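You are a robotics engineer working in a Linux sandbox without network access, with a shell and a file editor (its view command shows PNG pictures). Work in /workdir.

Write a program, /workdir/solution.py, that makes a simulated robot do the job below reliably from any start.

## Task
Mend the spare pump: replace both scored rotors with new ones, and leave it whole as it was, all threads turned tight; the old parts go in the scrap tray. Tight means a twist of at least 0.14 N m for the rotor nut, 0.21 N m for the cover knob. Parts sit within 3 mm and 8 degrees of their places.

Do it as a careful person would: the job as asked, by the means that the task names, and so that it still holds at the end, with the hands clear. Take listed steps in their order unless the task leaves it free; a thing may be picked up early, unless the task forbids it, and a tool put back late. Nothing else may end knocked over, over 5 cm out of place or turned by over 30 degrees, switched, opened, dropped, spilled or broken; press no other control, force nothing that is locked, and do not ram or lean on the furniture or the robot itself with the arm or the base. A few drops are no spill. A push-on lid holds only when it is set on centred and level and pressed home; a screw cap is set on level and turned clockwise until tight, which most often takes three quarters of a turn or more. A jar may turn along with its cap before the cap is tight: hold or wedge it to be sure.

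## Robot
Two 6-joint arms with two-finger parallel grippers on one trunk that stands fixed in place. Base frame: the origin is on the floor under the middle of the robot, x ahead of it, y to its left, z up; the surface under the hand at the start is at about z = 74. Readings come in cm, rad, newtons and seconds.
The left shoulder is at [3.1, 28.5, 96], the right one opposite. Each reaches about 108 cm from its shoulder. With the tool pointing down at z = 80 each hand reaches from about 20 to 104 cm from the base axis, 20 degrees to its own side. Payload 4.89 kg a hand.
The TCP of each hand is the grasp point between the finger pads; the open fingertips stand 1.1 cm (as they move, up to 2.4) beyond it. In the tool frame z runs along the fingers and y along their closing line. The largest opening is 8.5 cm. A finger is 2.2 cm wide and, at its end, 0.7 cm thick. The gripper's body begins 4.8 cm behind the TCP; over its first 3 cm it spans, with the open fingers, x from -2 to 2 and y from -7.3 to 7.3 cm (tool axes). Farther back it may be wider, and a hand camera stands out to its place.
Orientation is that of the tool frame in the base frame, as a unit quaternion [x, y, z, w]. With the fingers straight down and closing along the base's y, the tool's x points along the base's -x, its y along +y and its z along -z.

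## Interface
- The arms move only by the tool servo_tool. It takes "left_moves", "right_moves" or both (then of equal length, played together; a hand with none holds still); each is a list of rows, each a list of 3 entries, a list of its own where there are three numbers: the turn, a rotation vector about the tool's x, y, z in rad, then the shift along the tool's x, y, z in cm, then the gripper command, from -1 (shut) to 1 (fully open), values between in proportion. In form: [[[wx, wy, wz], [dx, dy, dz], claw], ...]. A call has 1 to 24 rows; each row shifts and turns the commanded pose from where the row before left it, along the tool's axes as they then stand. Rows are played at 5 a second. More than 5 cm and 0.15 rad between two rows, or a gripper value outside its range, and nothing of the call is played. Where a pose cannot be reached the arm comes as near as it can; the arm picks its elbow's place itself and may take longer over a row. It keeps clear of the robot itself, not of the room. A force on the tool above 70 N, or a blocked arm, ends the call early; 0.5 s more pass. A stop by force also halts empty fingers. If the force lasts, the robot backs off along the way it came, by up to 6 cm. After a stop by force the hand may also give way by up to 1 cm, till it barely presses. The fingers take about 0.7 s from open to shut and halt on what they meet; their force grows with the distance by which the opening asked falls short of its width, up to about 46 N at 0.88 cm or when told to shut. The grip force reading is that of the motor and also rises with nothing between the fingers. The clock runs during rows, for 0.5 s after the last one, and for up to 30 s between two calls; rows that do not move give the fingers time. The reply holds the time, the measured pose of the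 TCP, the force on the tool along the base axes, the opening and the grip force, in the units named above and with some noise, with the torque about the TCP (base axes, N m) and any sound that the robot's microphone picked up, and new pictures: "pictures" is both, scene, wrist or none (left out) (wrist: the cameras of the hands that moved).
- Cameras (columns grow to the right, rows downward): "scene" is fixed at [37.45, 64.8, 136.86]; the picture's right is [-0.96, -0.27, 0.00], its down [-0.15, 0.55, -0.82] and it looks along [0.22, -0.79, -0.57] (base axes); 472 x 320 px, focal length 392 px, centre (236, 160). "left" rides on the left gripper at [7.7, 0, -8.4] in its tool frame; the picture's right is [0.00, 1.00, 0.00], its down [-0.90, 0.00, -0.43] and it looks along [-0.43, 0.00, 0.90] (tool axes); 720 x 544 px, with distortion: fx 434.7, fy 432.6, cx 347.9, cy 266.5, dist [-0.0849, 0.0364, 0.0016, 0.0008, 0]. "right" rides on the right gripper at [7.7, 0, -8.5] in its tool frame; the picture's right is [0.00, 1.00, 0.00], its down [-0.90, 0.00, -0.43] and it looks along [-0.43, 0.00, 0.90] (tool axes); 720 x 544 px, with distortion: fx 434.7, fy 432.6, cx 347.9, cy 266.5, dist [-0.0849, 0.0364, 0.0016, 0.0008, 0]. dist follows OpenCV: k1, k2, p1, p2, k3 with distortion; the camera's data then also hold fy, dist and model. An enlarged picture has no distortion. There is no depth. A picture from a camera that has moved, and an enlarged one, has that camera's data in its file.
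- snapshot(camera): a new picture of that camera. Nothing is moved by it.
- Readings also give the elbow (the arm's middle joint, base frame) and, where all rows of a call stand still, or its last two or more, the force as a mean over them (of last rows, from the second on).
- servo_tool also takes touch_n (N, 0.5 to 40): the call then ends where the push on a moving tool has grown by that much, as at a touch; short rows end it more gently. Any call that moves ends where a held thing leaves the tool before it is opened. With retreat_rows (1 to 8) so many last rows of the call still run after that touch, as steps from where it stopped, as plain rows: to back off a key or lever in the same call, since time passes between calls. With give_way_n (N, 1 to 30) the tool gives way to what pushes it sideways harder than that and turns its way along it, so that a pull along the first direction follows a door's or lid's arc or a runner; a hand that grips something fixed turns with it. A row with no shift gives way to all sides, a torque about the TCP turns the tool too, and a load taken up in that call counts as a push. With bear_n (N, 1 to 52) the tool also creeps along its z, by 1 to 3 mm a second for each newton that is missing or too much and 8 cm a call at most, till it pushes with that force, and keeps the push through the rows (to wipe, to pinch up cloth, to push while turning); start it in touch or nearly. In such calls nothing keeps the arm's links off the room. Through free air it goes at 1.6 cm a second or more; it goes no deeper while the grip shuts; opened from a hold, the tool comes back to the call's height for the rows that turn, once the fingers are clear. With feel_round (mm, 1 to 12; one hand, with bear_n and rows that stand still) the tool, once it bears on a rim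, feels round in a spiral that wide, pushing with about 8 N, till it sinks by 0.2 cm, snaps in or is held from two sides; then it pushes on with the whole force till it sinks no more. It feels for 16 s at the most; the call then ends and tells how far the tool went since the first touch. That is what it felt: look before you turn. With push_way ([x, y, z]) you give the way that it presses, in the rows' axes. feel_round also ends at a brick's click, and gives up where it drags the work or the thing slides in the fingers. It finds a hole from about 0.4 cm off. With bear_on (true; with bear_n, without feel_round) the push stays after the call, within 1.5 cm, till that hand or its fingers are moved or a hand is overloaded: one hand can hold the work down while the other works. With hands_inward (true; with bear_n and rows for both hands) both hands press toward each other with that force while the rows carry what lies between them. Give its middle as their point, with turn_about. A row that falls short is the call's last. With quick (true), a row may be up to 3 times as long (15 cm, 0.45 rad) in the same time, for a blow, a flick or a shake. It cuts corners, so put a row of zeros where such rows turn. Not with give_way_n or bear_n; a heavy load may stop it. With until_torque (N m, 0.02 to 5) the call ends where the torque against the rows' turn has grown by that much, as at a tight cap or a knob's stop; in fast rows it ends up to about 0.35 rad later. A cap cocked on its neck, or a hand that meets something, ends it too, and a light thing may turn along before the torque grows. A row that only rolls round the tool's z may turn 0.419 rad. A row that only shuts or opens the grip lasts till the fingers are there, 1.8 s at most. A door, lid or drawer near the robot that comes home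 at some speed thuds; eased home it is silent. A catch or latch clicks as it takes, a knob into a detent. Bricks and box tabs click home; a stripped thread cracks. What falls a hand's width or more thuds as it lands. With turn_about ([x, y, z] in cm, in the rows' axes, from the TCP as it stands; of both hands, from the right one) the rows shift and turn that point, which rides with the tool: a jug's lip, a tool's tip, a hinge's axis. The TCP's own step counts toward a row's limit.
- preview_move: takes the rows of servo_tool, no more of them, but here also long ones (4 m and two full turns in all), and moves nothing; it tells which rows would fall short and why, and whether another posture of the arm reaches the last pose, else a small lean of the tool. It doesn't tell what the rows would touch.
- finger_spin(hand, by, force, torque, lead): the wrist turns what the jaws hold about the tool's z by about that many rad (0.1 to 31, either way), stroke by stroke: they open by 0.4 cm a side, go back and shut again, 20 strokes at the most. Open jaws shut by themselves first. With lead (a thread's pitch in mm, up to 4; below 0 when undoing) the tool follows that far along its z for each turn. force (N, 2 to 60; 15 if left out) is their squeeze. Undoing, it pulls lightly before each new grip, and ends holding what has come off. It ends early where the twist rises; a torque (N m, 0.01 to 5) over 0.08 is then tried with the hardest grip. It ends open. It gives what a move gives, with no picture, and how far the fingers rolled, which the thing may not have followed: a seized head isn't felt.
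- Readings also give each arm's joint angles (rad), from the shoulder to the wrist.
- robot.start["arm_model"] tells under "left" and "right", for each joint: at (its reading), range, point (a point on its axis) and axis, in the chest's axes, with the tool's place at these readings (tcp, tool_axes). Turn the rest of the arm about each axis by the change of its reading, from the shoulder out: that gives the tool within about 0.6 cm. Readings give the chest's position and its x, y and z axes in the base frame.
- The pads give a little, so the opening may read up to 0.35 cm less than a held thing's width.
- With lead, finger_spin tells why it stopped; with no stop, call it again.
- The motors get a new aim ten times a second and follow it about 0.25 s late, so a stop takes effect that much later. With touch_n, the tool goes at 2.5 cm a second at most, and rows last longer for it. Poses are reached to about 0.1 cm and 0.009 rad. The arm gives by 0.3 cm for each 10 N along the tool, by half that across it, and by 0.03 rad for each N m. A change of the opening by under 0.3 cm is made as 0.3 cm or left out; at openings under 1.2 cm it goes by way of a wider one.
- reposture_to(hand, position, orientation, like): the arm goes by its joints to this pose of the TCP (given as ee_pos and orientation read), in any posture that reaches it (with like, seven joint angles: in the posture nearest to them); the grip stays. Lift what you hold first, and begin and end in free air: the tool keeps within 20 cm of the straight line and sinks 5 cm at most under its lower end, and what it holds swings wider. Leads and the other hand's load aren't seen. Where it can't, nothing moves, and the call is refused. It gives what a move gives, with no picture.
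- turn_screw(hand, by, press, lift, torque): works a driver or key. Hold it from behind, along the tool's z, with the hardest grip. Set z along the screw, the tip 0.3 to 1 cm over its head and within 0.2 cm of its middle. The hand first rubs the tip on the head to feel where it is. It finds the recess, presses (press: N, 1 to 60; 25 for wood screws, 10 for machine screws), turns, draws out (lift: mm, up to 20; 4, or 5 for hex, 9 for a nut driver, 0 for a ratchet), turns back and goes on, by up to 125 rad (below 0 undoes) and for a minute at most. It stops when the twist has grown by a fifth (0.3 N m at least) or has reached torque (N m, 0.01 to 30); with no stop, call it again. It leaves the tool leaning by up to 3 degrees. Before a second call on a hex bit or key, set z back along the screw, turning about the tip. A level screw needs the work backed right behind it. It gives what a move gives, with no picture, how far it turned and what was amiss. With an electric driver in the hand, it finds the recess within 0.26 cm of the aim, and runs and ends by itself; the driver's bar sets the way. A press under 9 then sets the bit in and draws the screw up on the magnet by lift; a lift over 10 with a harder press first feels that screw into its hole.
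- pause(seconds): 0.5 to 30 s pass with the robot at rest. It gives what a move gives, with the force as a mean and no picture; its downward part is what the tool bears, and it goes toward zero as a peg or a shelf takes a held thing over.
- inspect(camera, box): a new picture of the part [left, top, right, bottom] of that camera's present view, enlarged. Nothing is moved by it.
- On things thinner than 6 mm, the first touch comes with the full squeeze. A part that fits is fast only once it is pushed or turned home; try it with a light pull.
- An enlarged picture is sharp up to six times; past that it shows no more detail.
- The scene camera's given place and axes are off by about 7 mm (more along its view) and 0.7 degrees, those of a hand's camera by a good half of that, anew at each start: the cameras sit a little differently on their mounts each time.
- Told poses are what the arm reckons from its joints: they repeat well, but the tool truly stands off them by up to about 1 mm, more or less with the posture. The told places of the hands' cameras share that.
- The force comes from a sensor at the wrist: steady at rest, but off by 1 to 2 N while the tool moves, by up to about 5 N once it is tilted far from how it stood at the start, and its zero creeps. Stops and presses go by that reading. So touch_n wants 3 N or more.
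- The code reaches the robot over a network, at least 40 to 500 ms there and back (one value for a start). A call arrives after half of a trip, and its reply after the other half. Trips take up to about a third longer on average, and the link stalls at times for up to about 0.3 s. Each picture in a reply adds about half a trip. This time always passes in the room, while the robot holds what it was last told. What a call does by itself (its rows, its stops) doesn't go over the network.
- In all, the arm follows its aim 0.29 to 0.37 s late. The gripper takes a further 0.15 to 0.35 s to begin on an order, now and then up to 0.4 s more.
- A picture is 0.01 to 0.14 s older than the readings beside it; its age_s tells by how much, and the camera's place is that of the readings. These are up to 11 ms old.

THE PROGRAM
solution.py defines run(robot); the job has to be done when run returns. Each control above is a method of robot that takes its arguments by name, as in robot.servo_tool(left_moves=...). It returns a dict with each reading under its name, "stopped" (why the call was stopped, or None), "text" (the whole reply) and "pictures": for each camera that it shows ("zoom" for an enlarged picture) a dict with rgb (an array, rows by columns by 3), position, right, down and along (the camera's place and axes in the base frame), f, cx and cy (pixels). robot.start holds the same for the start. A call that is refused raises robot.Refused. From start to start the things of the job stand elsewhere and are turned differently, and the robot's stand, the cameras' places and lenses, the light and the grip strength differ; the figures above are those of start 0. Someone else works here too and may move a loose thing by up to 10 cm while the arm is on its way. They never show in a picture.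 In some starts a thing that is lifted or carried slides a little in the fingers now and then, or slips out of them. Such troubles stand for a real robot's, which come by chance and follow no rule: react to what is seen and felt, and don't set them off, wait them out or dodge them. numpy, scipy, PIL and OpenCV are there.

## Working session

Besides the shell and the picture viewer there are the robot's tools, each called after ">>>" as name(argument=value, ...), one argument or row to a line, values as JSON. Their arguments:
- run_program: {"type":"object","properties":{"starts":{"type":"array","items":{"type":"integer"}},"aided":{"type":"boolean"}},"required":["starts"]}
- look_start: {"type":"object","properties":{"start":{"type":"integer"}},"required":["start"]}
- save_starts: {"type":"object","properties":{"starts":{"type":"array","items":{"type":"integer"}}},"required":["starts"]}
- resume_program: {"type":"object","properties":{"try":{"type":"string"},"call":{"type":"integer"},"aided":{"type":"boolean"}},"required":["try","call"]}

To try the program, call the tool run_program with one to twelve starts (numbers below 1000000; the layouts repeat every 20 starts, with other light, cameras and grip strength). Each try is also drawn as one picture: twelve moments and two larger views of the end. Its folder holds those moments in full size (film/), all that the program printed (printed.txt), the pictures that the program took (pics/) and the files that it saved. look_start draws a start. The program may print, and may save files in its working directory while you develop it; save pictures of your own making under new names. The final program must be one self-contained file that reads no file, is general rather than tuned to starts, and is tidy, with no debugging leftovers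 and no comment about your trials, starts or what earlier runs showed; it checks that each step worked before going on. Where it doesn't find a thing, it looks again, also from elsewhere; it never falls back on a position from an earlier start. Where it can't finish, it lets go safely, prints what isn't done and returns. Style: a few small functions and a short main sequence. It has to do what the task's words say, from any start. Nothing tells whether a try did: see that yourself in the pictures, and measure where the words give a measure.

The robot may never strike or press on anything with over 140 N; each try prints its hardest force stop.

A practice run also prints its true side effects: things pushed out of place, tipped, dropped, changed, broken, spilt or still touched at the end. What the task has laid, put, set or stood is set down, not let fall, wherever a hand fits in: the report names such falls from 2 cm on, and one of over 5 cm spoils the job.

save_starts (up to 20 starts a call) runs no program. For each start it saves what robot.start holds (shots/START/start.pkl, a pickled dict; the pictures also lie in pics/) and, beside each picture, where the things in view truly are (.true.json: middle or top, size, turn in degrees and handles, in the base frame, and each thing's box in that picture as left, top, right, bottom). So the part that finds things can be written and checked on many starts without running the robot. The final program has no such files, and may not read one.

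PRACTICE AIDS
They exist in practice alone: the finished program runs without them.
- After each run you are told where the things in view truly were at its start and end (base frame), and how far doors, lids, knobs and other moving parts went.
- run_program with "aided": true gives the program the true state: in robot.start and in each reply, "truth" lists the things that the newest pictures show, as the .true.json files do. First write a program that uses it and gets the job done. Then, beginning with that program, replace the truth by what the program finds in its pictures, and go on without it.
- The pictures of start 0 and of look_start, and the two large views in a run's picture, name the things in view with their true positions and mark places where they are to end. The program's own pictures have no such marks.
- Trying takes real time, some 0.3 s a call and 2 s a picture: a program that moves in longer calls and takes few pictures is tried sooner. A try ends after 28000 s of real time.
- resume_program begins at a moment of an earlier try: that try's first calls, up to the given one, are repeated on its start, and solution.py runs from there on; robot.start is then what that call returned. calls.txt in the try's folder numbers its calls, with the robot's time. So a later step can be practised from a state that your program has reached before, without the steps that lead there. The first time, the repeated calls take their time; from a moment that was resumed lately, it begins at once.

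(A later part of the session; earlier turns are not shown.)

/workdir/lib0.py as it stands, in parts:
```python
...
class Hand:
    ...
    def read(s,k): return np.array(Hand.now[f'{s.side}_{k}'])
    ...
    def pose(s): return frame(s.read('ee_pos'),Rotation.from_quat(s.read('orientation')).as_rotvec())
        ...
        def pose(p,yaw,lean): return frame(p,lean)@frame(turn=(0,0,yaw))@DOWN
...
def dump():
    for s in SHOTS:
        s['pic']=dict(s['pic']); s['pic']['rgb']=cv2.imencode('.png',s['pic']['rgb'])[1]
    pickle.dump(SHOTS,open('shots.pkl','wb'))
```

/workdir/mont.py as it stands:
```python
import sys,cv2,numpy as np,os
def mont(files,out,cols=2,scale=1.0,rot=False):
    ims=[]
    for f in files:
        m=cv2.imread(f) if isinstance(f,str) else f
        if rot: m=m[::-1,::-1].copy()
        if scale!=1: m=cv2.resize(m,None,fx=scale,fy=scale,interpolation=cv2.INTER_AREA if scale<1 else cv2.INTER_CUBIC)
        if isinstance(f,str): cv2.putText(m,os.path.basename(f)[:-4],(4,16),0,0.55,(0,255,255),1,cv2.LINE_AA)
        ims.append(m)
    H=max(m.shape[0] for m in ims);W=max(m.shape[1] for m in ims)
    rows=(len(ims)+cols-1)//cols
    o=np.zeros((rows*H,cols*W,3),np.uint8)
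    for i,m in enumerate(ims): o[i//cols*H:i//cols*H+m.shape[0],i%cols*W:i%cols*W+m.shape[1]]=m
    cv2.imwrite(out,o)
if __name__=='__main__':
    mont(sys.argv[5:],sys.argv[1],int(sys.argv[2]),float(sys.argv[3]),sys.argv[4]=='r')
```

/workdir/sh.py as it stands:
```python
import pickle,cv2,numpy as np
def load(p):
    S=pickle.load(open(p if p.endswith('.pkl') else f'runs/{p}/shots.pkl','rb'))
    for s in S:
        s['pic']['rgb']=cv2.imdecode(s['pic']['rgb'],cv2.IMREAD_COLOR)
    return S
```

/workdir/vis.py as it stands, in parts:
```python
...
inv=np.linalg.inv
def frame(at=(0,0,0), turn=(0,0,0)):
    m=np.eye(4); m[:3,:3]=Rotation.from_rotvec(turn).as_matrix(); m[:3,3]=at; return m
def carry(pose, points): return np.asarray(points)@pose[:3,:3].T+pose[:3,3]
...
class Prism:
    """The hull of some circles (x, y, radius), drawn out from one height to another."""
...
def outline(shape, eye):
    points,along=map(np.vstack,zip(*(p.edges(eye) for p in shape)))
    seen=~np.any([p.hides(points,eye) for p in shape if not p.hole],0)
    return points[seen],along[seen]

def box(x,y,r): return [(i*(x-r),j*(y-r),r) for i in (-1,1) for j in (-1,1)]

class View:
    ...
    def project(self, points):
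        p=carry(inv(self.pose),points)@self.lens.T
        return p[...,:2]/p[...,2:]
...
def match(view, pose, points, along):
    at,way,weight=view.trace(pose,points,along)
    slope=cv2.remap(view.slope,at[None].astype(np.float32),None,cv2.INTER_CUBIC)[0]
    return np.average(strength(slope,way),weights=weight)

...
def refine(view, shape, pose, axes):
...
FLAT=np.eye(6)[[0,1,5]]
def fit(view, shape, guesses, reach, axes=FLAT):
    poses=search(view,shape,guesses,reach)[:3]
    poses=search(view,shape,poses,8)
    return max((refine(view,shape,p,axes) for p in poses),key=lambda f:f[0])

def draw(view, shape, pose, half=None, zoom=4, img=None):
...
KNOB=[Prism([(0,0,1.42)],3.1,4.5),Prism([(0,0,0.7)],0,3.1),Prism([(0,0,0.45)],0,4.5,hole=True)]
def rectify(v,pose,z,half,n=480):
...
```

View /workdir/v/a.png

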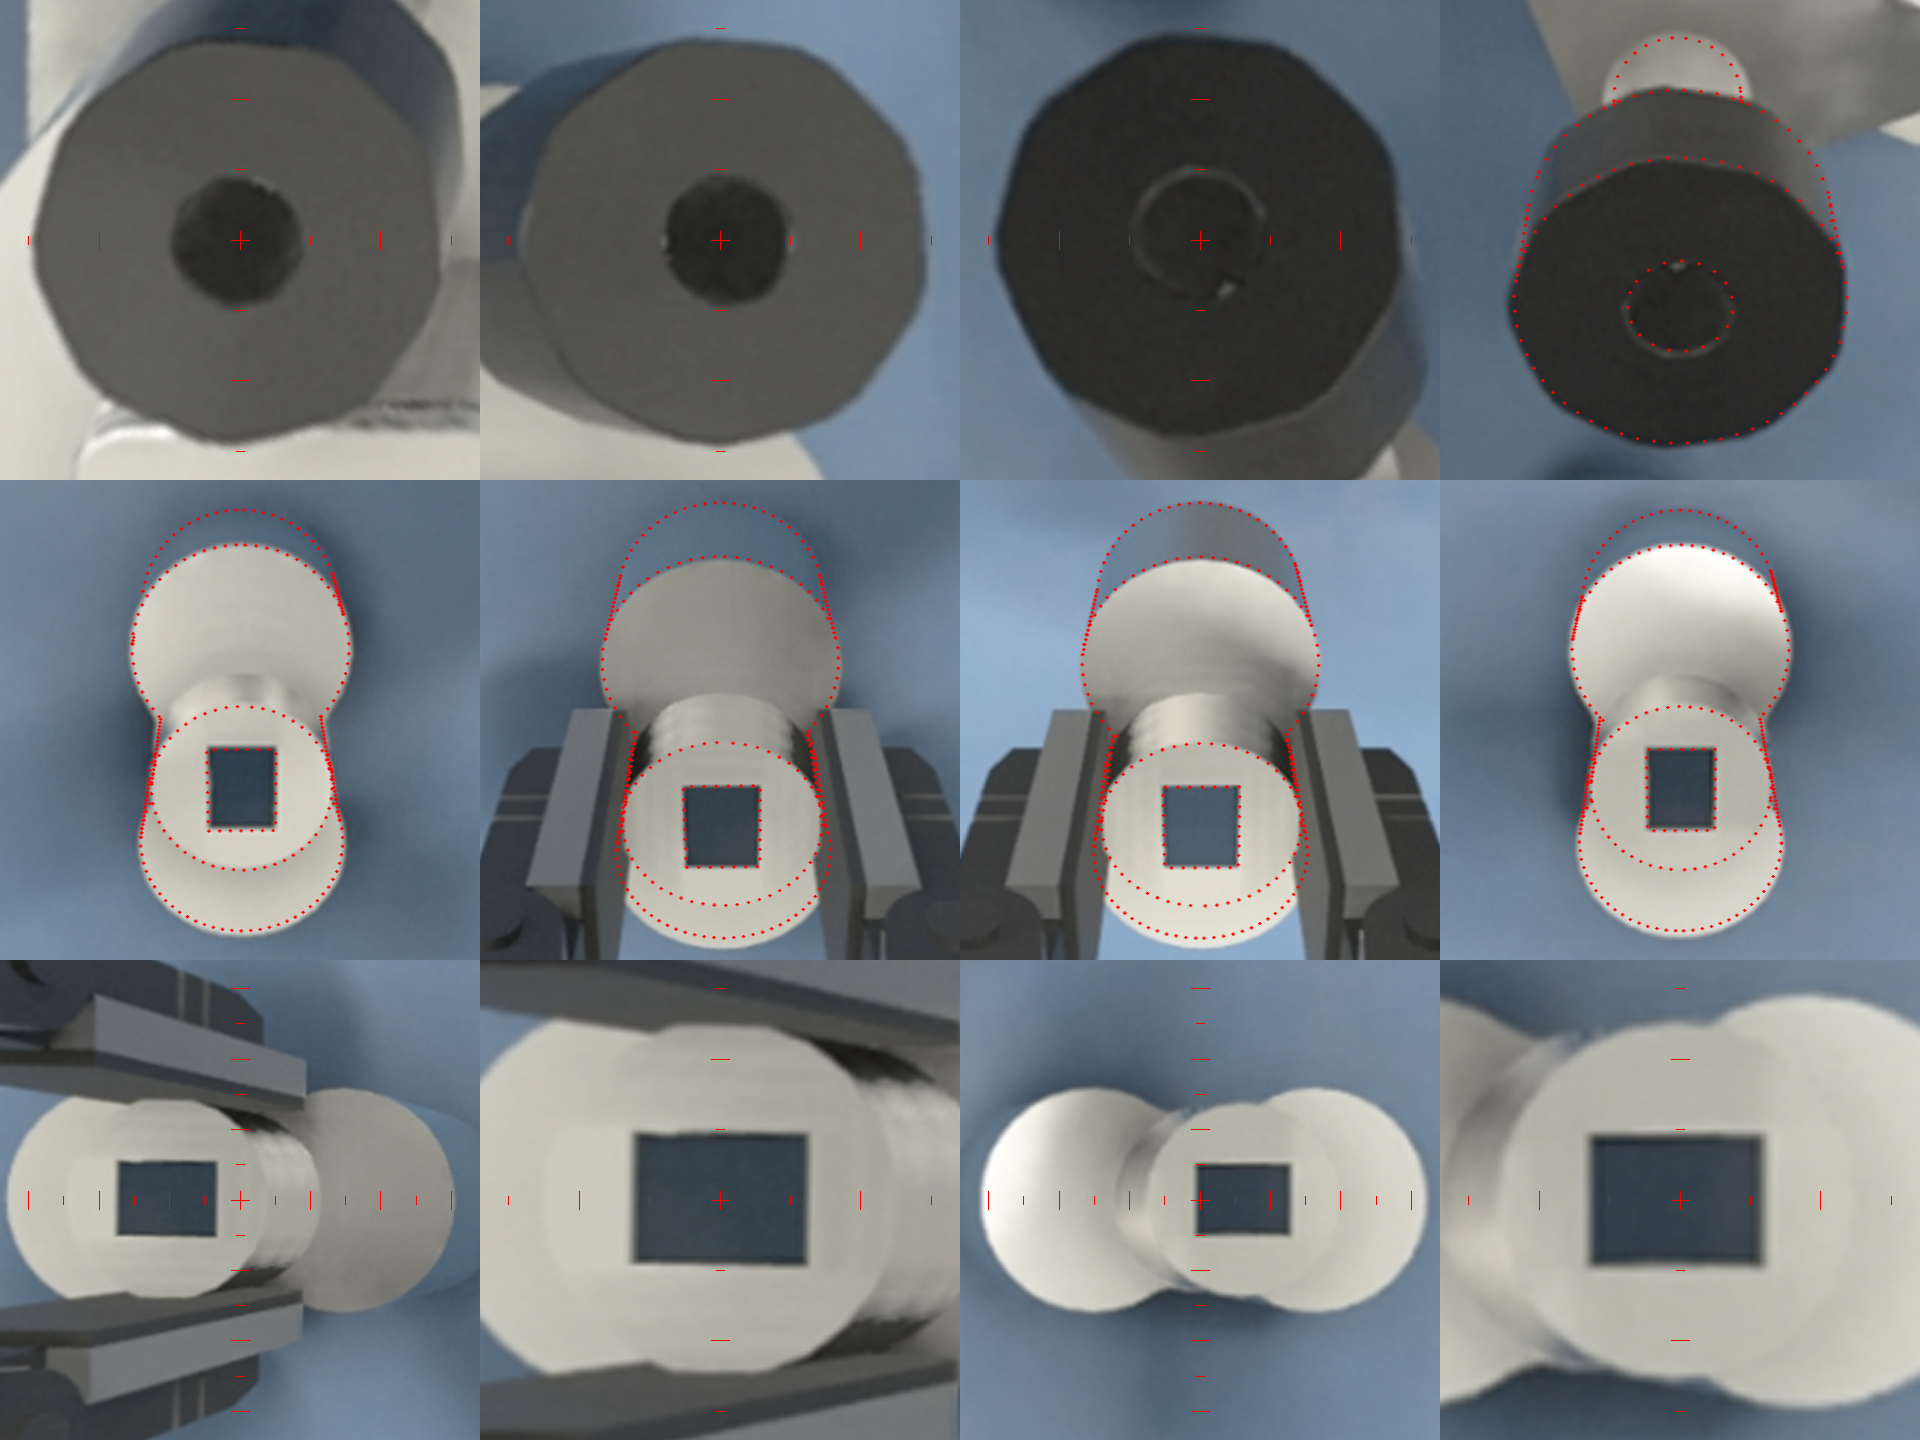

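```bash
cd /workdir; cat > t4.py <<'EOF'
from vis import *; from sh import load; from mont import mont; import time,pickle
np.set_printoptions(precision=3,suppress=True,linewidth=200)
M=pickle.load(open('mounts.pkl','rb'))
def knob(d): return [Prism([(0,0,d[0])],d[1],4.5),Prism([(0,0,d[2])],0,d[1]),Prism([(0,0,d[3])],0,4.5,hole=True)]
def rotor(d): return [Prism([(d[0],0,d[1])],0,d[2]),Prism([(-d[0],0,d[1])],0,d[2]),Prism([(0,0,d[3])],0,d[2]),Prism([(0,0,d[3])],d[2],d[6]),Prism(box(d[4],d[5],0.01),0,d[6],hole=True)]
K=[];R=[]
for st in (1,7,10,15):
    S=load(f'011_start{st}')
    for s in S:
        if s['tag']=='cal' and s['side']=='left' and s['pose'][2,3]<91:
            K.append([View(s['pic'],M[st,'left']),frame(np.r_[s['pose'][:2,3],82.3])])
        if s['tag'] in('rotor','put','held') and s['gap']>1 and len([1 for r in R if r[2]==st])<6:
            T=[t for t in s['truth'] if t['name']=='new rotor' and t['tilt']==0 and np.hypot(*(t['centre'][:2]-s['pose'][:2,3]))<0.5]
            if T: R.append([View(s['pic'],M[st,'left']),frame(np.array(T[0]['centre'])-[0,0,1.8],(0,0,np.radians(T[0]['yaw']))),st])
def opt(make,d,data,axes):
    d=np.array(d,float)
    for it in range(3):
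        sh=make(d)
        for e in data: e[1]=refine(e[0],sh,e[1],axes)[1]
        def sc(d):
            sh=make(d); return np.mean([match(e[0],e[1],*outline(sh,carry(inv(e[1]),e[0].pose[:3,3]))) for e in data])
        for i in range(len(d)):
            xs=np.linspace(-0.15,0.15,16)/(it+1); ys=[sc(d+x*np.eye(len(d))[i]) for x in xs]
            d[i]+=xs[np.argmax(ys)]
        print(d,sc(d))
opt(knob,[1.43,3.1,0.8,0.47],K,FLAT[:2])
opt(rotor,[1.55,1.55,2.4,1.25,0.61,0.46,3.6],R,FLAT)
EOF
time python3 t4.py; cat runs/005_start0/pics/107_right.json; for i in 096 097 099 104 106 107 109 111 113; do python3 -c "
import json;d=json.load(open('runs/005_start0/pics/${i}_right.json'));print('$i',d['position'],d['right'])"; done
```

```text
[1.44 3.03 0.79 0.42] 0.7084005369524039
[1.445 3.015 0.795 0.425] 0.7135320371197874
[1.442 3.025 0.798 0.422] 0.7135067417469453
[1.58 1.56 2.41 1.26 0.6  0.45 3.63] 0.6556452288582105
[1.575 1.555 2.415 1.265 0.595 0.455 3.615] 0.6575087740205899
[1.572 1.552 2.412 1.262 0.592 0.458 3.618] 0.6581149147436567
{"position": [61.3, 0.51, 103.32], "right": [-0.0005, 1.0, 0.0026], "down": [0.9048, -0.0008, 0.426], "along": [0.426, 0.0025, -0.9048], "f": 434.7, "cx": 347.9, "cy": 266.5, "fy": 432.6, "dist": [-0.0849, 0.0364, 0.0016, 0.0008, 0], "model": "radial", "age_s": 0.046}096 [71.39, -7.08, 100.47] [-1.0, -0.0047, -0.0051]
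097 [71.49, -7.2, 93.37] [-1.0, -0.0059, -0.0032]
099 [71.4, -7.11, 98.29] [-1.0, 0.0033, -0.0008]
104 [45.0, -12.76, 85.59] [-1.0, 0.0032, 0.0009]
106 [44.97, -12.69, 103.42] [-1.0, -0.0047, -0.0005]
107 [61.3, 0.51, 103.32] [-0.0005, 1.0, 0.0026]
109 [63.76, 0.49, 98.43] [-0.0008, 1.0, 0.0043]
111 [65.53, 0.48, 103.72] [-0.0018, 1.0, 0.0021]
113 [50.78, 0.47, 92.57] [-0.0033, 1.0, -0.0007]
real	0m13.336s
user	0m13.146s
sys	0m0.399s
```

```bash
cd /workdir; python3 - <<'EOF'
import re
s=open('vis.py').read()
s=re.sub(r'\nKNOB=.*','\nKNOB=[Prism([(0,0,1.44)],3.0,4.5),Prism([(0,0,0.8)],0,3.0),Prism([(0,0,0.44)],0,4.5,hole=True)]',s)
s=re.sub(r'\nROTOR=.*','\nROTOR=[Prism([(1.57,0,1.55)],0,2.4),Prism([(-1.57,0,1.55)],0,2.4),Prism([(0,0,1.25)],0,2.4),Prism([(0,0,1.25)],2.4,3.6),Prism(box(0.6,0.45,0.01),0,3.6,hole=True)]',s)
s+='''
NUT=[Prism([(0,0,1.1)],0,1.3),Prism([(0,0,0.4)],0,1.3,hole=True)]
COVER=[Prism([(2.25,0,4.3),(-2.25,0,4.3),(6.8,0,1.1),(-6.8,0,1.1)],0,0.5),Prism(box(3.95,1.9,0.5),0.5,2.95),Prism([(6.8,0,0.5)],0,0.5,hole=True),Prism([(-6.8,0,0.5)],0,0.5,hole=True)]
'''
open('vis.py','w').write(s)
open('sh.py','a').write('''
import json
def pic(run,n,side='right'):
    f=f'runs/{run}/pics/{n:03d}_{side}'
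    d=json.load(open(f+'.json')); d['rgb']=cv2.imread(f+'.png')[:,:,::-1].copy(); return d
''')
EOF
cat > t5.py <<'EOF'
from vis import *; from sh import *; from mont import mont; import time,pickle
np.set_printoptions(precision=3,suppress=True,linewidth=200)
obs=[(107,NUT,(71.5,2.75,82.9)),(107,NUT,(71.5,-1.75,82.9)),(109,NUT,(71.5,2.75,82.9)),(109,NUT,(71.5,-1.75,82.9)),(111,NUT,(71.5,2.75,82.9)),(111,NUT,(71.5,-1.75,82.9)),(96,KNOB,(55,8,74)),(99,KNOB,(55,8,74)),(87,KNOB,(55,8,74)),(82,KNOB,(71.5,-6.3,83.3))][:-1]
mount=np.eye(4)
for reach in (25,6,6):
    views=[View(pic('005_start0',n),mount) for n,_,_ in obs]
    fits=[fit(v,sh,[frame(p)],reach,FLAT[:2]) for v,(n,sh,p) in zip(views,obs)]
    px=[v.project(carry(p,[0,0,o[1][0].high])) for v,(s,p),o in zip(views,fits,obs)]
    def miss(x):
        for v in views: v.pose=v.told@frame(x[:3],x[3:6])
        return np.r_[np.ravel([v.project(np.add(o[2],[0,0,o[1][0].high]))-q for v,q,o in zip(views,px,obs)]),x[:3]/0.4*0.5,x[3:6]/0.007*0.5]
    r=least_squares(miss,np.zeros(6),loss='soft_l1'); mount=frame(r.x[:3],r.x[3:6])
print(r.x,r.fun.round(1),[round(f[0],2) for f in fits])
M=pickle.load(open('mounts.pkl','rb')); M[0,'right']=mount; pickle.dump(M,open('mounts.pkl','wb'))
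ims=[draw(views[2],NUT,fits[2][1]),rectify(views[2],fits[2][1],1.3,1.7)]
for run,n,p in (('005',96,(71.5,.5,81.8)),('005',97,(71.5,.5,81.8)),('005',106,(45,-5,74)),('010',358,None)):
    v=View(pic(run+'_start0',n),mount)
    if p is None: p=v.told[:3,3]+[0,7.7,-8.5-3.25]
    sc,q=fit(v,COVER,[frame(p,(0,0,np.pi/2+a)) for a in (-.03,0,.03)],30)
    print(sc,q[:3,3],p)
    ims+=[draw(v,COVER,q),]
    if n in(96,106): ims+=[rectify(v,q,0.5,8.5),rectify(v,q,2.95,4.5)]
mont(ims,'v/a.png',4)
EOF
python3 t5.py
```

```text
[0.041 0.63  0.268 0.006 0.013 0.002] [-0.5  0.8 -0.6  0.5  0.9 -0.3  0.4 -0.4 -0.4  1.5 -1.1  0.8  0.5 -0.7 -0.2 -0.6  0.8 -1.9  0.1  0.8  0.3  0.4  0.9  0.1] [np.float64(0.68), np.float64(0.7), np.float64(0.74), np.float64(0.72), np.float64(0.64), np.float64(0.65), np.float64(0.71), np.float64(0.72), np.float64(0.71)]
0.5574707424899824 [71.502  0.685 81.8  ] (71.5, 0.5, 81.8)
0.37420275168207817 [71.54   0.638 81.8  ] (71.5, 0.5, 81.8)
0.6843788453814158 [45.103 -4.968 74.   ] (45, -5, 74)
0.5039552620711966 [45.238 -4.786 88.65 ] [45.09 -4.87 88.65]
```

View /workdir/v/a.png

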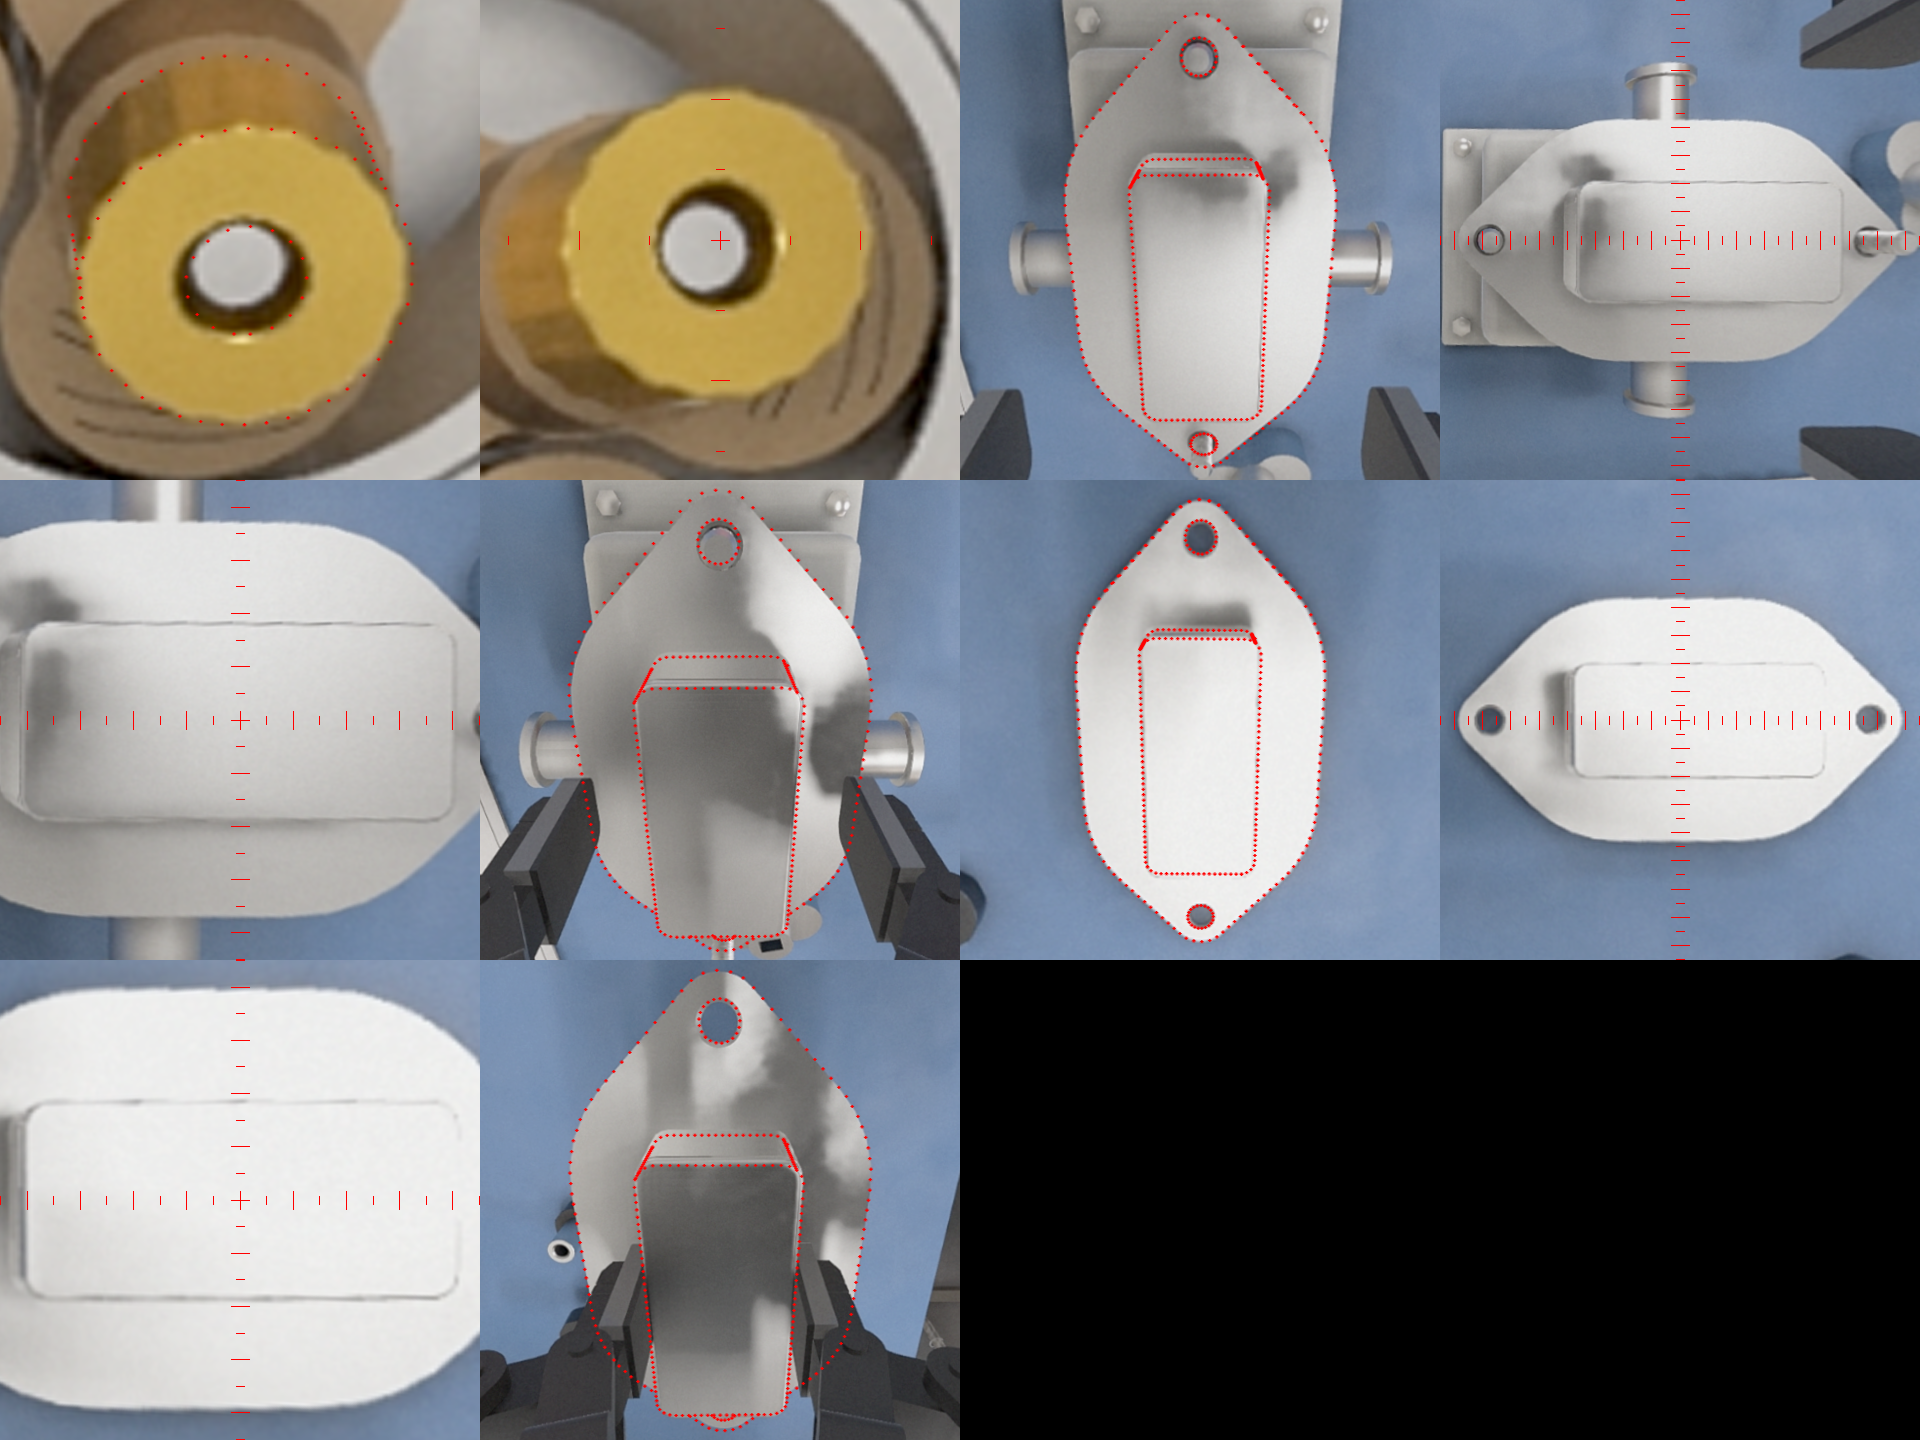

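```bash
cd /workdir; cat runs/010_start0/solution.py; echo ------; cat runs/009_start0/solution.py | head -70; echo -----; grep -v "^  *[a-z]" runs/010_start0/printed.txt | cut -c1-210 | sed -n 28,75p
```

```text
import sys; sys.path.insert(0,'/workdir')
from base import *
def run(robot):
    L=Arm(robot,'left',claw(4.2))
    R=Arm(robot,'right',claw(6))
    R.go([60,-5,95],ori(90))
    R.go([45.2,-5,90],ori(90))
    R.go([45.2,-5,77.3],ori(90),step=1,touch_n=8)
    R.grip(0)
    R.go([45.2,-5,92],ori(90),pictures='wrist'); show(R,'cover')
    R.go([71.5,0.5,92],ori(90),pictures='wrist'); show(R,'cover')
    for dx,dy in ((0.35,0),(0,0.2),(0,0)):
        R.go([71.5+dx,0.5+dy,88.5],ori(90))
        R.go([71.5+dx,0.5+dy,84.5],ori(90),step=0.2,touch_n=6,pictures='wrist'); show(R,'pump cover')
        if dx and R.p[2]>85.5:
            R.rows(Z(-1,5),'feel',bear_n=10,feel_round=5,pictures='wrist'); show(R,'pump cover')
    R.grip(6)
    R.go([71.5,0.5,95],ori(90),pictures='wrist'); show(R,'cover')
    R.go([55,-30,100],ori(0))
    x,y,ty=55,8,7.3
    L.go([x,y,90],ori(0))
    L.go([x,y,79.4],ori(0),step=1,touch_n=8)
    L.grip(0)
    L.go([x,y,95],ori(0),pictures='wrist'); show(L,'knob')
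    L.go([71.5,ty,95],ori(0))
    roll(L,-2.9-wrist(L))
    for dx in (0.4,0.25,0.15,0):
        L.go([71.5+dx,ty,90.5])
        L.go([71.5+dx,ty,87],step=0.15,touch_n=4,pictures='wrist'); show(L,'knob')
    for s in range(9):
        roll(L,5.8,0.15,pre=Z(-1),until_torque=0.1); show(L,'knob')
        if L.last['stopped']: break
        L.claw=claw(3.9)
        roll(L,-2.9-wrist(L),pre=Z(L.claw)+[[[0,0,0],[0,0,-0.03],L.claw]])
        L.claw=-1
    for i in range(14):
        if wrist(L)>2.9:
            L.claw=claw(3.9)
            roll(L,-2,pre=Z(L.claw)); L.claw=-1; L.grip(0)
        roll(L,0.08,post=Z(-1,2)); show(L,'knob')
    L.grip(4.2)
    L.go([71.5,ty,95],pictures='wrist'); show(L,'knob')
    turn_to(L,0)
    L.go([55,25,100],ori(0))
    print('rounding test')
    L.rows([[[0,0,0],[0.014,0.016,0.004],1]]*24)
    L.rows([[[0,0,0],[0.014,0.016,0.004],1]]*24)
    L.rows([[[0,0,0.0014],[0,0,0],1]]*24)
    L.rows([[[0,0,0.0014],[0,0,0],1]]*24)
    L.rows([[[0,0,-0.00044],[0,0,0],1]]*24)
    L.rows([[[0,0,-0.00044],[0,0,0],1]]*24)
    L.go([60,20,95],ori(0))
    for i in range(6):
        L.rows([[[0,0,0],[1,1,1],1]]*2)
        L.rows([[[0,0,0],[-1,-1,-1],1]]*2)
    for i in range(6):
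        L.rows([[[0,0,0],[0,0,1],1]]*2)
        L.rows([[[0,0,0],[0,0,-1],1]]*2)
    for i in range(12):
        L.rows([[[0,0,0],[0.02,0,0],1]])
    for i in range(12):
        L.rows([[[0,0,0],[-0.02,0,0],1]])
------
import sys; sys.path.insert(0,'/workdir')
from base import *
def run(robot):
    L=Arm(robot,'left',claw(3.6))
    R=Arm(robot,'right',-1)
    for k,((x,y),ty) in enumerate(zip(((55.08,-14.0),(55.02,-20.08)),(-1.75,2.75))):
        if k==1:
            turn_to(R,0)
            R.go([x,y,90],ori(0))
            R.go([x,y,80],ori(0))
            R.go([x,y,76.6],ori(0),step=0.5,touch_n=8)
            R.grip(0)
            R.go([x,y,90],ori(0),pictures='wrist'); show(R,'nut')
            R.go([71.5,ty,90],ori(0))
            R.go([71.5,ty,87.5])
            R.go([71.5,ty,85],step=0.15,touch_n=4,pictures='wrist'); show(R,'nut')
            R.still(3)
        if k==0:
            for s in range(9):
                roll(R,5.8,0,pre=Z(-1),until_torque=0.1,rate=0.41,pictures='wrist'); show(R,'nut')
                if R.last['stopped']: break
                R.claw=claw(3.2)
                roll(R,-2.9-wrist(R),pre=Z(R.claw)+[[[0,0,0],[0,0,0.06],R.claw]])
                R.claw=-1
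            R.still(3)
            for i in range(25):
                if wrist(R)>2.9:
                    R.claw=claw(3.2)
                    roll(R,-2,pre=Z(R.claw)); R.claw=-1; R.grip(0)
                roll(R,0.04,post=Z(-1,2))
            R.still(pictures='wrist'); show(R,'nut')
        else:
            for s in range(5):
                r=R.call('finger_spin',hand='right',by=31,lead=1.0,torque=0.25); show(R,'nut')
                if r['stopped']: break
            print(r['text'])
        R.grip(3.6)
        R.go([71.5,ty,90],pictures='wrist'); show(R,'nut')
-----
1261.8 l go [71.65  7.3  87.  ]       p[71.64  7.34 89.33] e[148.42   0.03  -0.11] F[-2.3 -0.3 -0.8] T[ 0.06 -0.13 -0.02] gap 2.88 gf 45.7 stopped in row 11 (left hand): the force on the tool changed by as much
1263.0 l go [71.5  7.3 90.5]          p[71.49  7.3  90.55] e[148.42  -0.08  -0.14] F[-1.6 -0.3 -1.2] T[ 0.02 -0.21 -0.03] gap 2.88 gf 45.6  
1266.8 l go [71.5  7.3 87. ]          p[71.51  7.32 88.52] e[148.42   0.    -0.  ] F[-1.5  0.6 -0.4] T[ 0.02 -0.13 -0.01] gap 2.88 gf 45.9 stopped in row 16 (left hand): the force on the tool changed by as much
1271.4 l roll 5.80                    p[71.52  7.32 88.38] e[176.56   0.12  -0.11] F[-3.   2.8 -0.2] T[ 0.23 -0.22  0.  ] gap 2.88 gf 45.8  
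1276.2 l roll -5.80                   p[71.6   7.22 88.4 ] e[148.79  -0.19  -0.17] F[-1.3 -0.1 -0.7] T[-0.02 -0.16 -0.03] gap 3.89 gf 0.0  
1282.1 l roll 5.80                    p[71.63  7.32 88.31] e[176.33  -0.11  -0.  ] F[0.3 2.6 1.4] T[-0.08 -0.12  0.01] gap 2.88 gf 46.1  
1286.8 l roll -5.80                   p[71.56  7.24 88.24] e[148.53  -0.33  -0.09] F[-1.9 -0.2 -0.7] T[ 0.01 -0.23 -0.02] gap 3.89 gf 0.2  
1292.1 l roll 5.80                    p[71.58  7.31 88.16] e[176.45   0.    -0.  ] F[-3.3  2.7 -0.5] T[ 0.24 -0.21  0.  ] gap 2.88 gf 45.5  
1296.8 l roll -5.80                   p[71.59  7.22 88.17] e[148.68  -0.16  -0.28] F[-1.4  0.3 -0.5] T[-0.07 -0.17 -0.03] gap 3.89 gf 0.0  
1301.8 l roll 5.80                    p[71.64  7.29 88.08] e[176.33  -0.11  -0.  ] F[0.9 0.8 2. ] T[ 0.01 -0.18  0.01] gap 2.88 gf 45.8  
1306.5 l roll -5.80                   p[71.56  7.23 88.07] e[148.57  -0.11  -0.03] F[-1.5 -0.2  0. ] T[ 0.01 -0.19 -0.03] gap 3.89 gf 0.0  
1312.2 l roll 5.80                    p[71.61  7.3  87.94] e[176.33   0.    -0.  ] F[0.7 2.  1.5] T[ 0.27 -0.08  0.01] gap 2.88 gf 45.5  
1316.7 l roll -5.80                   p[71.57  7.28 87.89] e[148.68  -0.08  -0.14] F[-1.1 -0.1 -0.6] T[ 0.   -0.13 -0.03] gap 3.95 gf 0.0  
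1322.8 l roll 5.80                    p[71.6   7.32 87.79] e[176.33   0.    -0.11] F[-3.7  2.9 -0.8] T[-0.03 -0.24  0.02] gap 2.88 gf 45.8  
1327.5 l roll -5.80                   p[71.58  7.29 87.76] e[149.26  -0.22  -0.06] F[-1.3  0.2 -0.5] T[-0.05 -0.16 -0.02] gap 3.95 gf 0.1  
1331.6 l roll 5.80                    p[71.51  7.31 87.71] e[-20.98  -0.2   -0.15] F[ 0.  -1.8 -1.1] T[ 0.14 -0.39 -0.16] gap 2.88 gf 45.6 stopped in row 10 (left hand): the torque grew by the amount asked; the
1333.1 l roll 0.08                    p[71.5   7.3  87.71] e[-24.37  -0.22  -0.05] F[ 1.2 -0.9 -0.4] T[ 0.11 -0.28  0.08] gap 2.88 gf 46.0  
1334.6 l roll 0.08                    p[71.49  7.31 87.71] e[-28.82   0.    -0.  ] F[ 1.8  0.6 -0.7] T[ 0.04 -0.14  0.26] gap 2.88 gf 45.9  
1336.1 l roll 0.08                    p[71.47  7.32 87.7 ] e[-33.24   0.    -0.  ] F[-1.1  0.2 -0.3] T[ 0.12 -0.31  0.36] gap 2.88 gf 45.5  
1337.5 l roll 0.08                    p[71.47  7.33 87.7 ] e[-37.81   0.    -0.  ] F[-2.7 -0.1  0.1] T[ 0.03 -0.2   0.27] gap 2.88 gf 46.0  
1339.0 l roll 0.08                    p[71.46  7.34 87.7 ] e[-42.56  -0.04   0.11] F[-0.4  0.1 -0.8] T[ 0.01 -0.15  0.32] gap 2.88 gf 45.8  
1340.5 l roll 0.08                    p[71.46  7.35 87.69] e[-47.18  -0.05   0.11] F[-1.1  0.3 -0.8] T[-0.18 -0.1   0.19] gap 2.88 gf 45.9  
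1341.9 l roll 0.08                    p[71.46  7.35 87.69] e[-51.8    0.05   0.15] F[-1.   0.1 -0.5] T[-0.12 -0.03  0.33] gap 2.88 gf 45.6  
1343.5 l roll 0.08                    p[71.46  7.36 87.69] e[-56.05  -0.05   0.1 ] F[-1.7  0.2  0.4] T[-0.07  0.05  0.2 ] gap 2.88 gf 46.1  
1345.0 l roll 0.08                    p[71.48  7.38 87.69] e[-61.02   0.1    0.06] F[-0.2 -0.1 -0.6] T[-0.04 -0.16  0.33] gap 2.88 gf 45.2  
1346.5 l roll 0.08                    p[71.48  7.39 87.69] e[-65.25   0.1    0.06] F[-2.1 -0.1 -0.6] T[ 0.1  -0.45  0.33] gap 2.88 gf 46.0  
1347.9 l roll 0.08                    p[71.5   7.35 87.68] e[-69.8    0.09   0.07] F[-0.2 -1.7 -0.6] T[-0.05 -0.37  0.39] gap 2.88 gf 46.0  
1349.5 l roll 0.08                    p[71.49  7.39 87.68] e[-74.4   -0.05   0.25] F[-2.5  1.9  1. ] T[-0.03 -0.05  0.2 ] gap 2.88 gf 46.1  
1350.9 l roll 0.08                    p[71.49  7.4  87.68] e[-78.97  -0.15   0.18] F[ 1.1  1.7 -0.8] T[ 0.02 -0.48  0.22] gap 2.88 gf 46.3  
1352.4 l roll 0.08                    p[71.51  7.35 87.67] e[-83.68  -0.07   0.25] F[ 1.7  0.2 -1. ] T[-0.02 -0.45  0.29] gap 2.88 gf 45.5  
1354.3 l grip 4.2                     p[71.41  7.32 87.65] e[-84.16  -0.07   0.25] F[-1.5 -0.2 -1. ] T[ 0.02 -0.18 -0.02] gap 4.23 gf 0.0  
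1355.6 l go [71.5  7.3 95. ]          p[71.53  7.35 95.06] e[-84.16   0.16  -0.01] F[-0.9 -0.3 -0.8] T[ 0.01 -0.08 -0.04] gap 4.23 gf 0.1  
1357.5 l roll -1.47                   p[71.53  7.35 95.05] e[-0.23  0.11 -0.11] F[-1.1  0.  -0.9] T[-0.02 -0.13 -0.04] gap 4.23 gf 0.1  
1359.8 l go [ 55.  25. 100.]          p[ 54.93  24.94 100.01] e[-0.11 -0.11 -0.34] F[-2.  -0.4 -0.8] T[ 0.07 -0.25 -0.03] gap 4.23 gf 0.0  
rounding test
1365.9 l rows                         p[ 54.83  25.42 100.05] e[-0.11  0.11  0.23] F[-1.6 -0.1 -0.6] T[-0.01 -0.22 -0.03] gap 8.48 gf 0.2  
1371.6 l rows                         p[ 54.51  25.87 100.04] e[-0.11  0.11  0.23] F[-1.2  0.2 -0.9] T[-0.04 -0.16 -0.02] gap 8.48 gf 0.1  
1377.2 l rows                         p[ 54.51  25.87 100.04] e[-1.6   0.11  0.23] F[-1.3 -0.3 -0.6] T[ 0.03 -0.17 -0.02] gap 8.48 gf 0.0  
1383.1 l rows                         p[ 54.51  25.87 100.03] e[-3.55  0.11  0.23] F[-1.6 -0.2 -1. ] T[ 0.01 -0.2  -0.02] gap 8.48 gf 0.0  
1388.8 l rows                         p[ 54.51  25.87 100.03] e[-3.09  0.11  0.23] F[-1.6 -0.6 -1.2] T[ 0.08 -0.21 -0.03] gap 8.48 gf 0.1  
1394.5 l rows                         p[ 54.51  25.87 100.03] e[-2.64  0.11  0.23] F[-1.5  0.  -1.2] T[-0.02 -0.2  -0.03] gap 8.48 gf 0.1  
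1396.6 l go [60. 20. 95.]             p[60.05 20.07 95.08] e[ 0.11 -0.34  0.  ] F[-1.6  0.7 -0.3] T[-0.12 -0.2  -0.02] gap 4.23 gf 0.1  
1398.6 l rows                         p[58.02 22.05 93.05] e[ 0.46 -0.23  0.  ] F[-1.9  0.1 -0.7] T[-0.04 -0.25 -0.03] gap 8.51 gf 0.0  
1399.8 l rows                         p[60.02 20.08 95.02] e[ 0.46 -0.23  0.  ] F[-2.1  0.7 -0.4] T[-0.13 -0.27 -0.03] gap 8.51 gf 0.1  
1401.1 l rows                         p[58.01 22.05 93.02] e[ 0.46 -0.34 -0.11] F[-1.5  0.1 -0.3] T[-0.02 -0.2  -0.02] gap 8.51 gf 0.0  
1402.4 l rows                         p[60.04 20.04 95.04] e[ 0.46 -0.23  0.  ] F[-1.6  0.2 -0.6] T[-0.06 -0.2  -0.04] gap 8.51 gf 0.1  
1403.7 l rows                         p[58.07 22.02 93.02] e[ 0.46 -0.34 -0.11] F[-1.7  0.3 -0.7] T[-0.06 -0.23 -0.02] gap 8.51 gf 0.1  
1405.0 l rows                         p[60.02 20.07 95.03] e[ 0.46 -0.23  0.  ] F[-1.7 -0.2 -0.8] T[-0.02 -0.23 -0.03] gap 8.51 gf 0.1  
```

```bash
cd /workdir; cat > lay.py <<'EOF'
import json,glob,numpy as np,cv2
from mont import mont
def truth(st):
    T=[]
    for f in glob.glob(f'shots/{st}/pics/*.true.json'):
        d=json.load(open(f)); d=d if isinstance(d,list) else d.get('things',d)
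        for t in d:
            if 'centre' in t and not any(u['name']==t['name'] and u['centre']==t['centre'] for u in T): T.append(t)
    return T
if __name__=='__main__':
    ims=[]
    for st in range(20):
        T=truth(st); im=np.full((340,400,3),255,np.uint8)
        P=lambda x,y:(int(200-y*3.4),int(340-(x-35)*3.6))
        for t in T:
            c=t['centre']; s=t['size']; a=np.radians(t['yaw']); R=np.array([[np.cos(a),-np.sin(a)],[np.sin(a),np.cos(a)]])
            pts=[P(*(np.array(c[:2])+R@[i*s[0]/2,j*s[1]/2])) for i,j in((1,1),(1,-1),(-1,-1),(-1,1))]
            col={'scrap tray':(0,0,255),'new rotor':(0,150,0),'pump leaflet':(255,0,0)}.get(t['name'],(0,0,0))
            cv2.polylines(im,[np.array(pts)],True,col,1,cv2.LINE_AA)
        for sg in(1,-1): cv2.ellipse(im,P(6,42*sg),(int(88*3.4),int(88*3.6)),0,0,360,(200,200,200),1)
        cv2.putText(im,str(st),(5,20),0,0.7,(0,0,0),1); cv2.rectangle(im,(0,0),(399,339),(0,0,0),1)
        ims.append(im)
    mont(ims,'v/a.png',5)
    print([t for t in truth(0) if t['name']=='pump leaflet'])
EOF
python3 lay.py; python3 -c "
from sh import *; from mont import mont
ims=[]
for st in (3,10):
    S=load(f'011_start{st}')
    ims+=[s['pic']['rgb'][::-1,::-1,::-1].copy() for s in S if s['tag']=='survey'][:4]
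mont(ims,'v/b.png',4,0.65)
"
```

```text
[]
```

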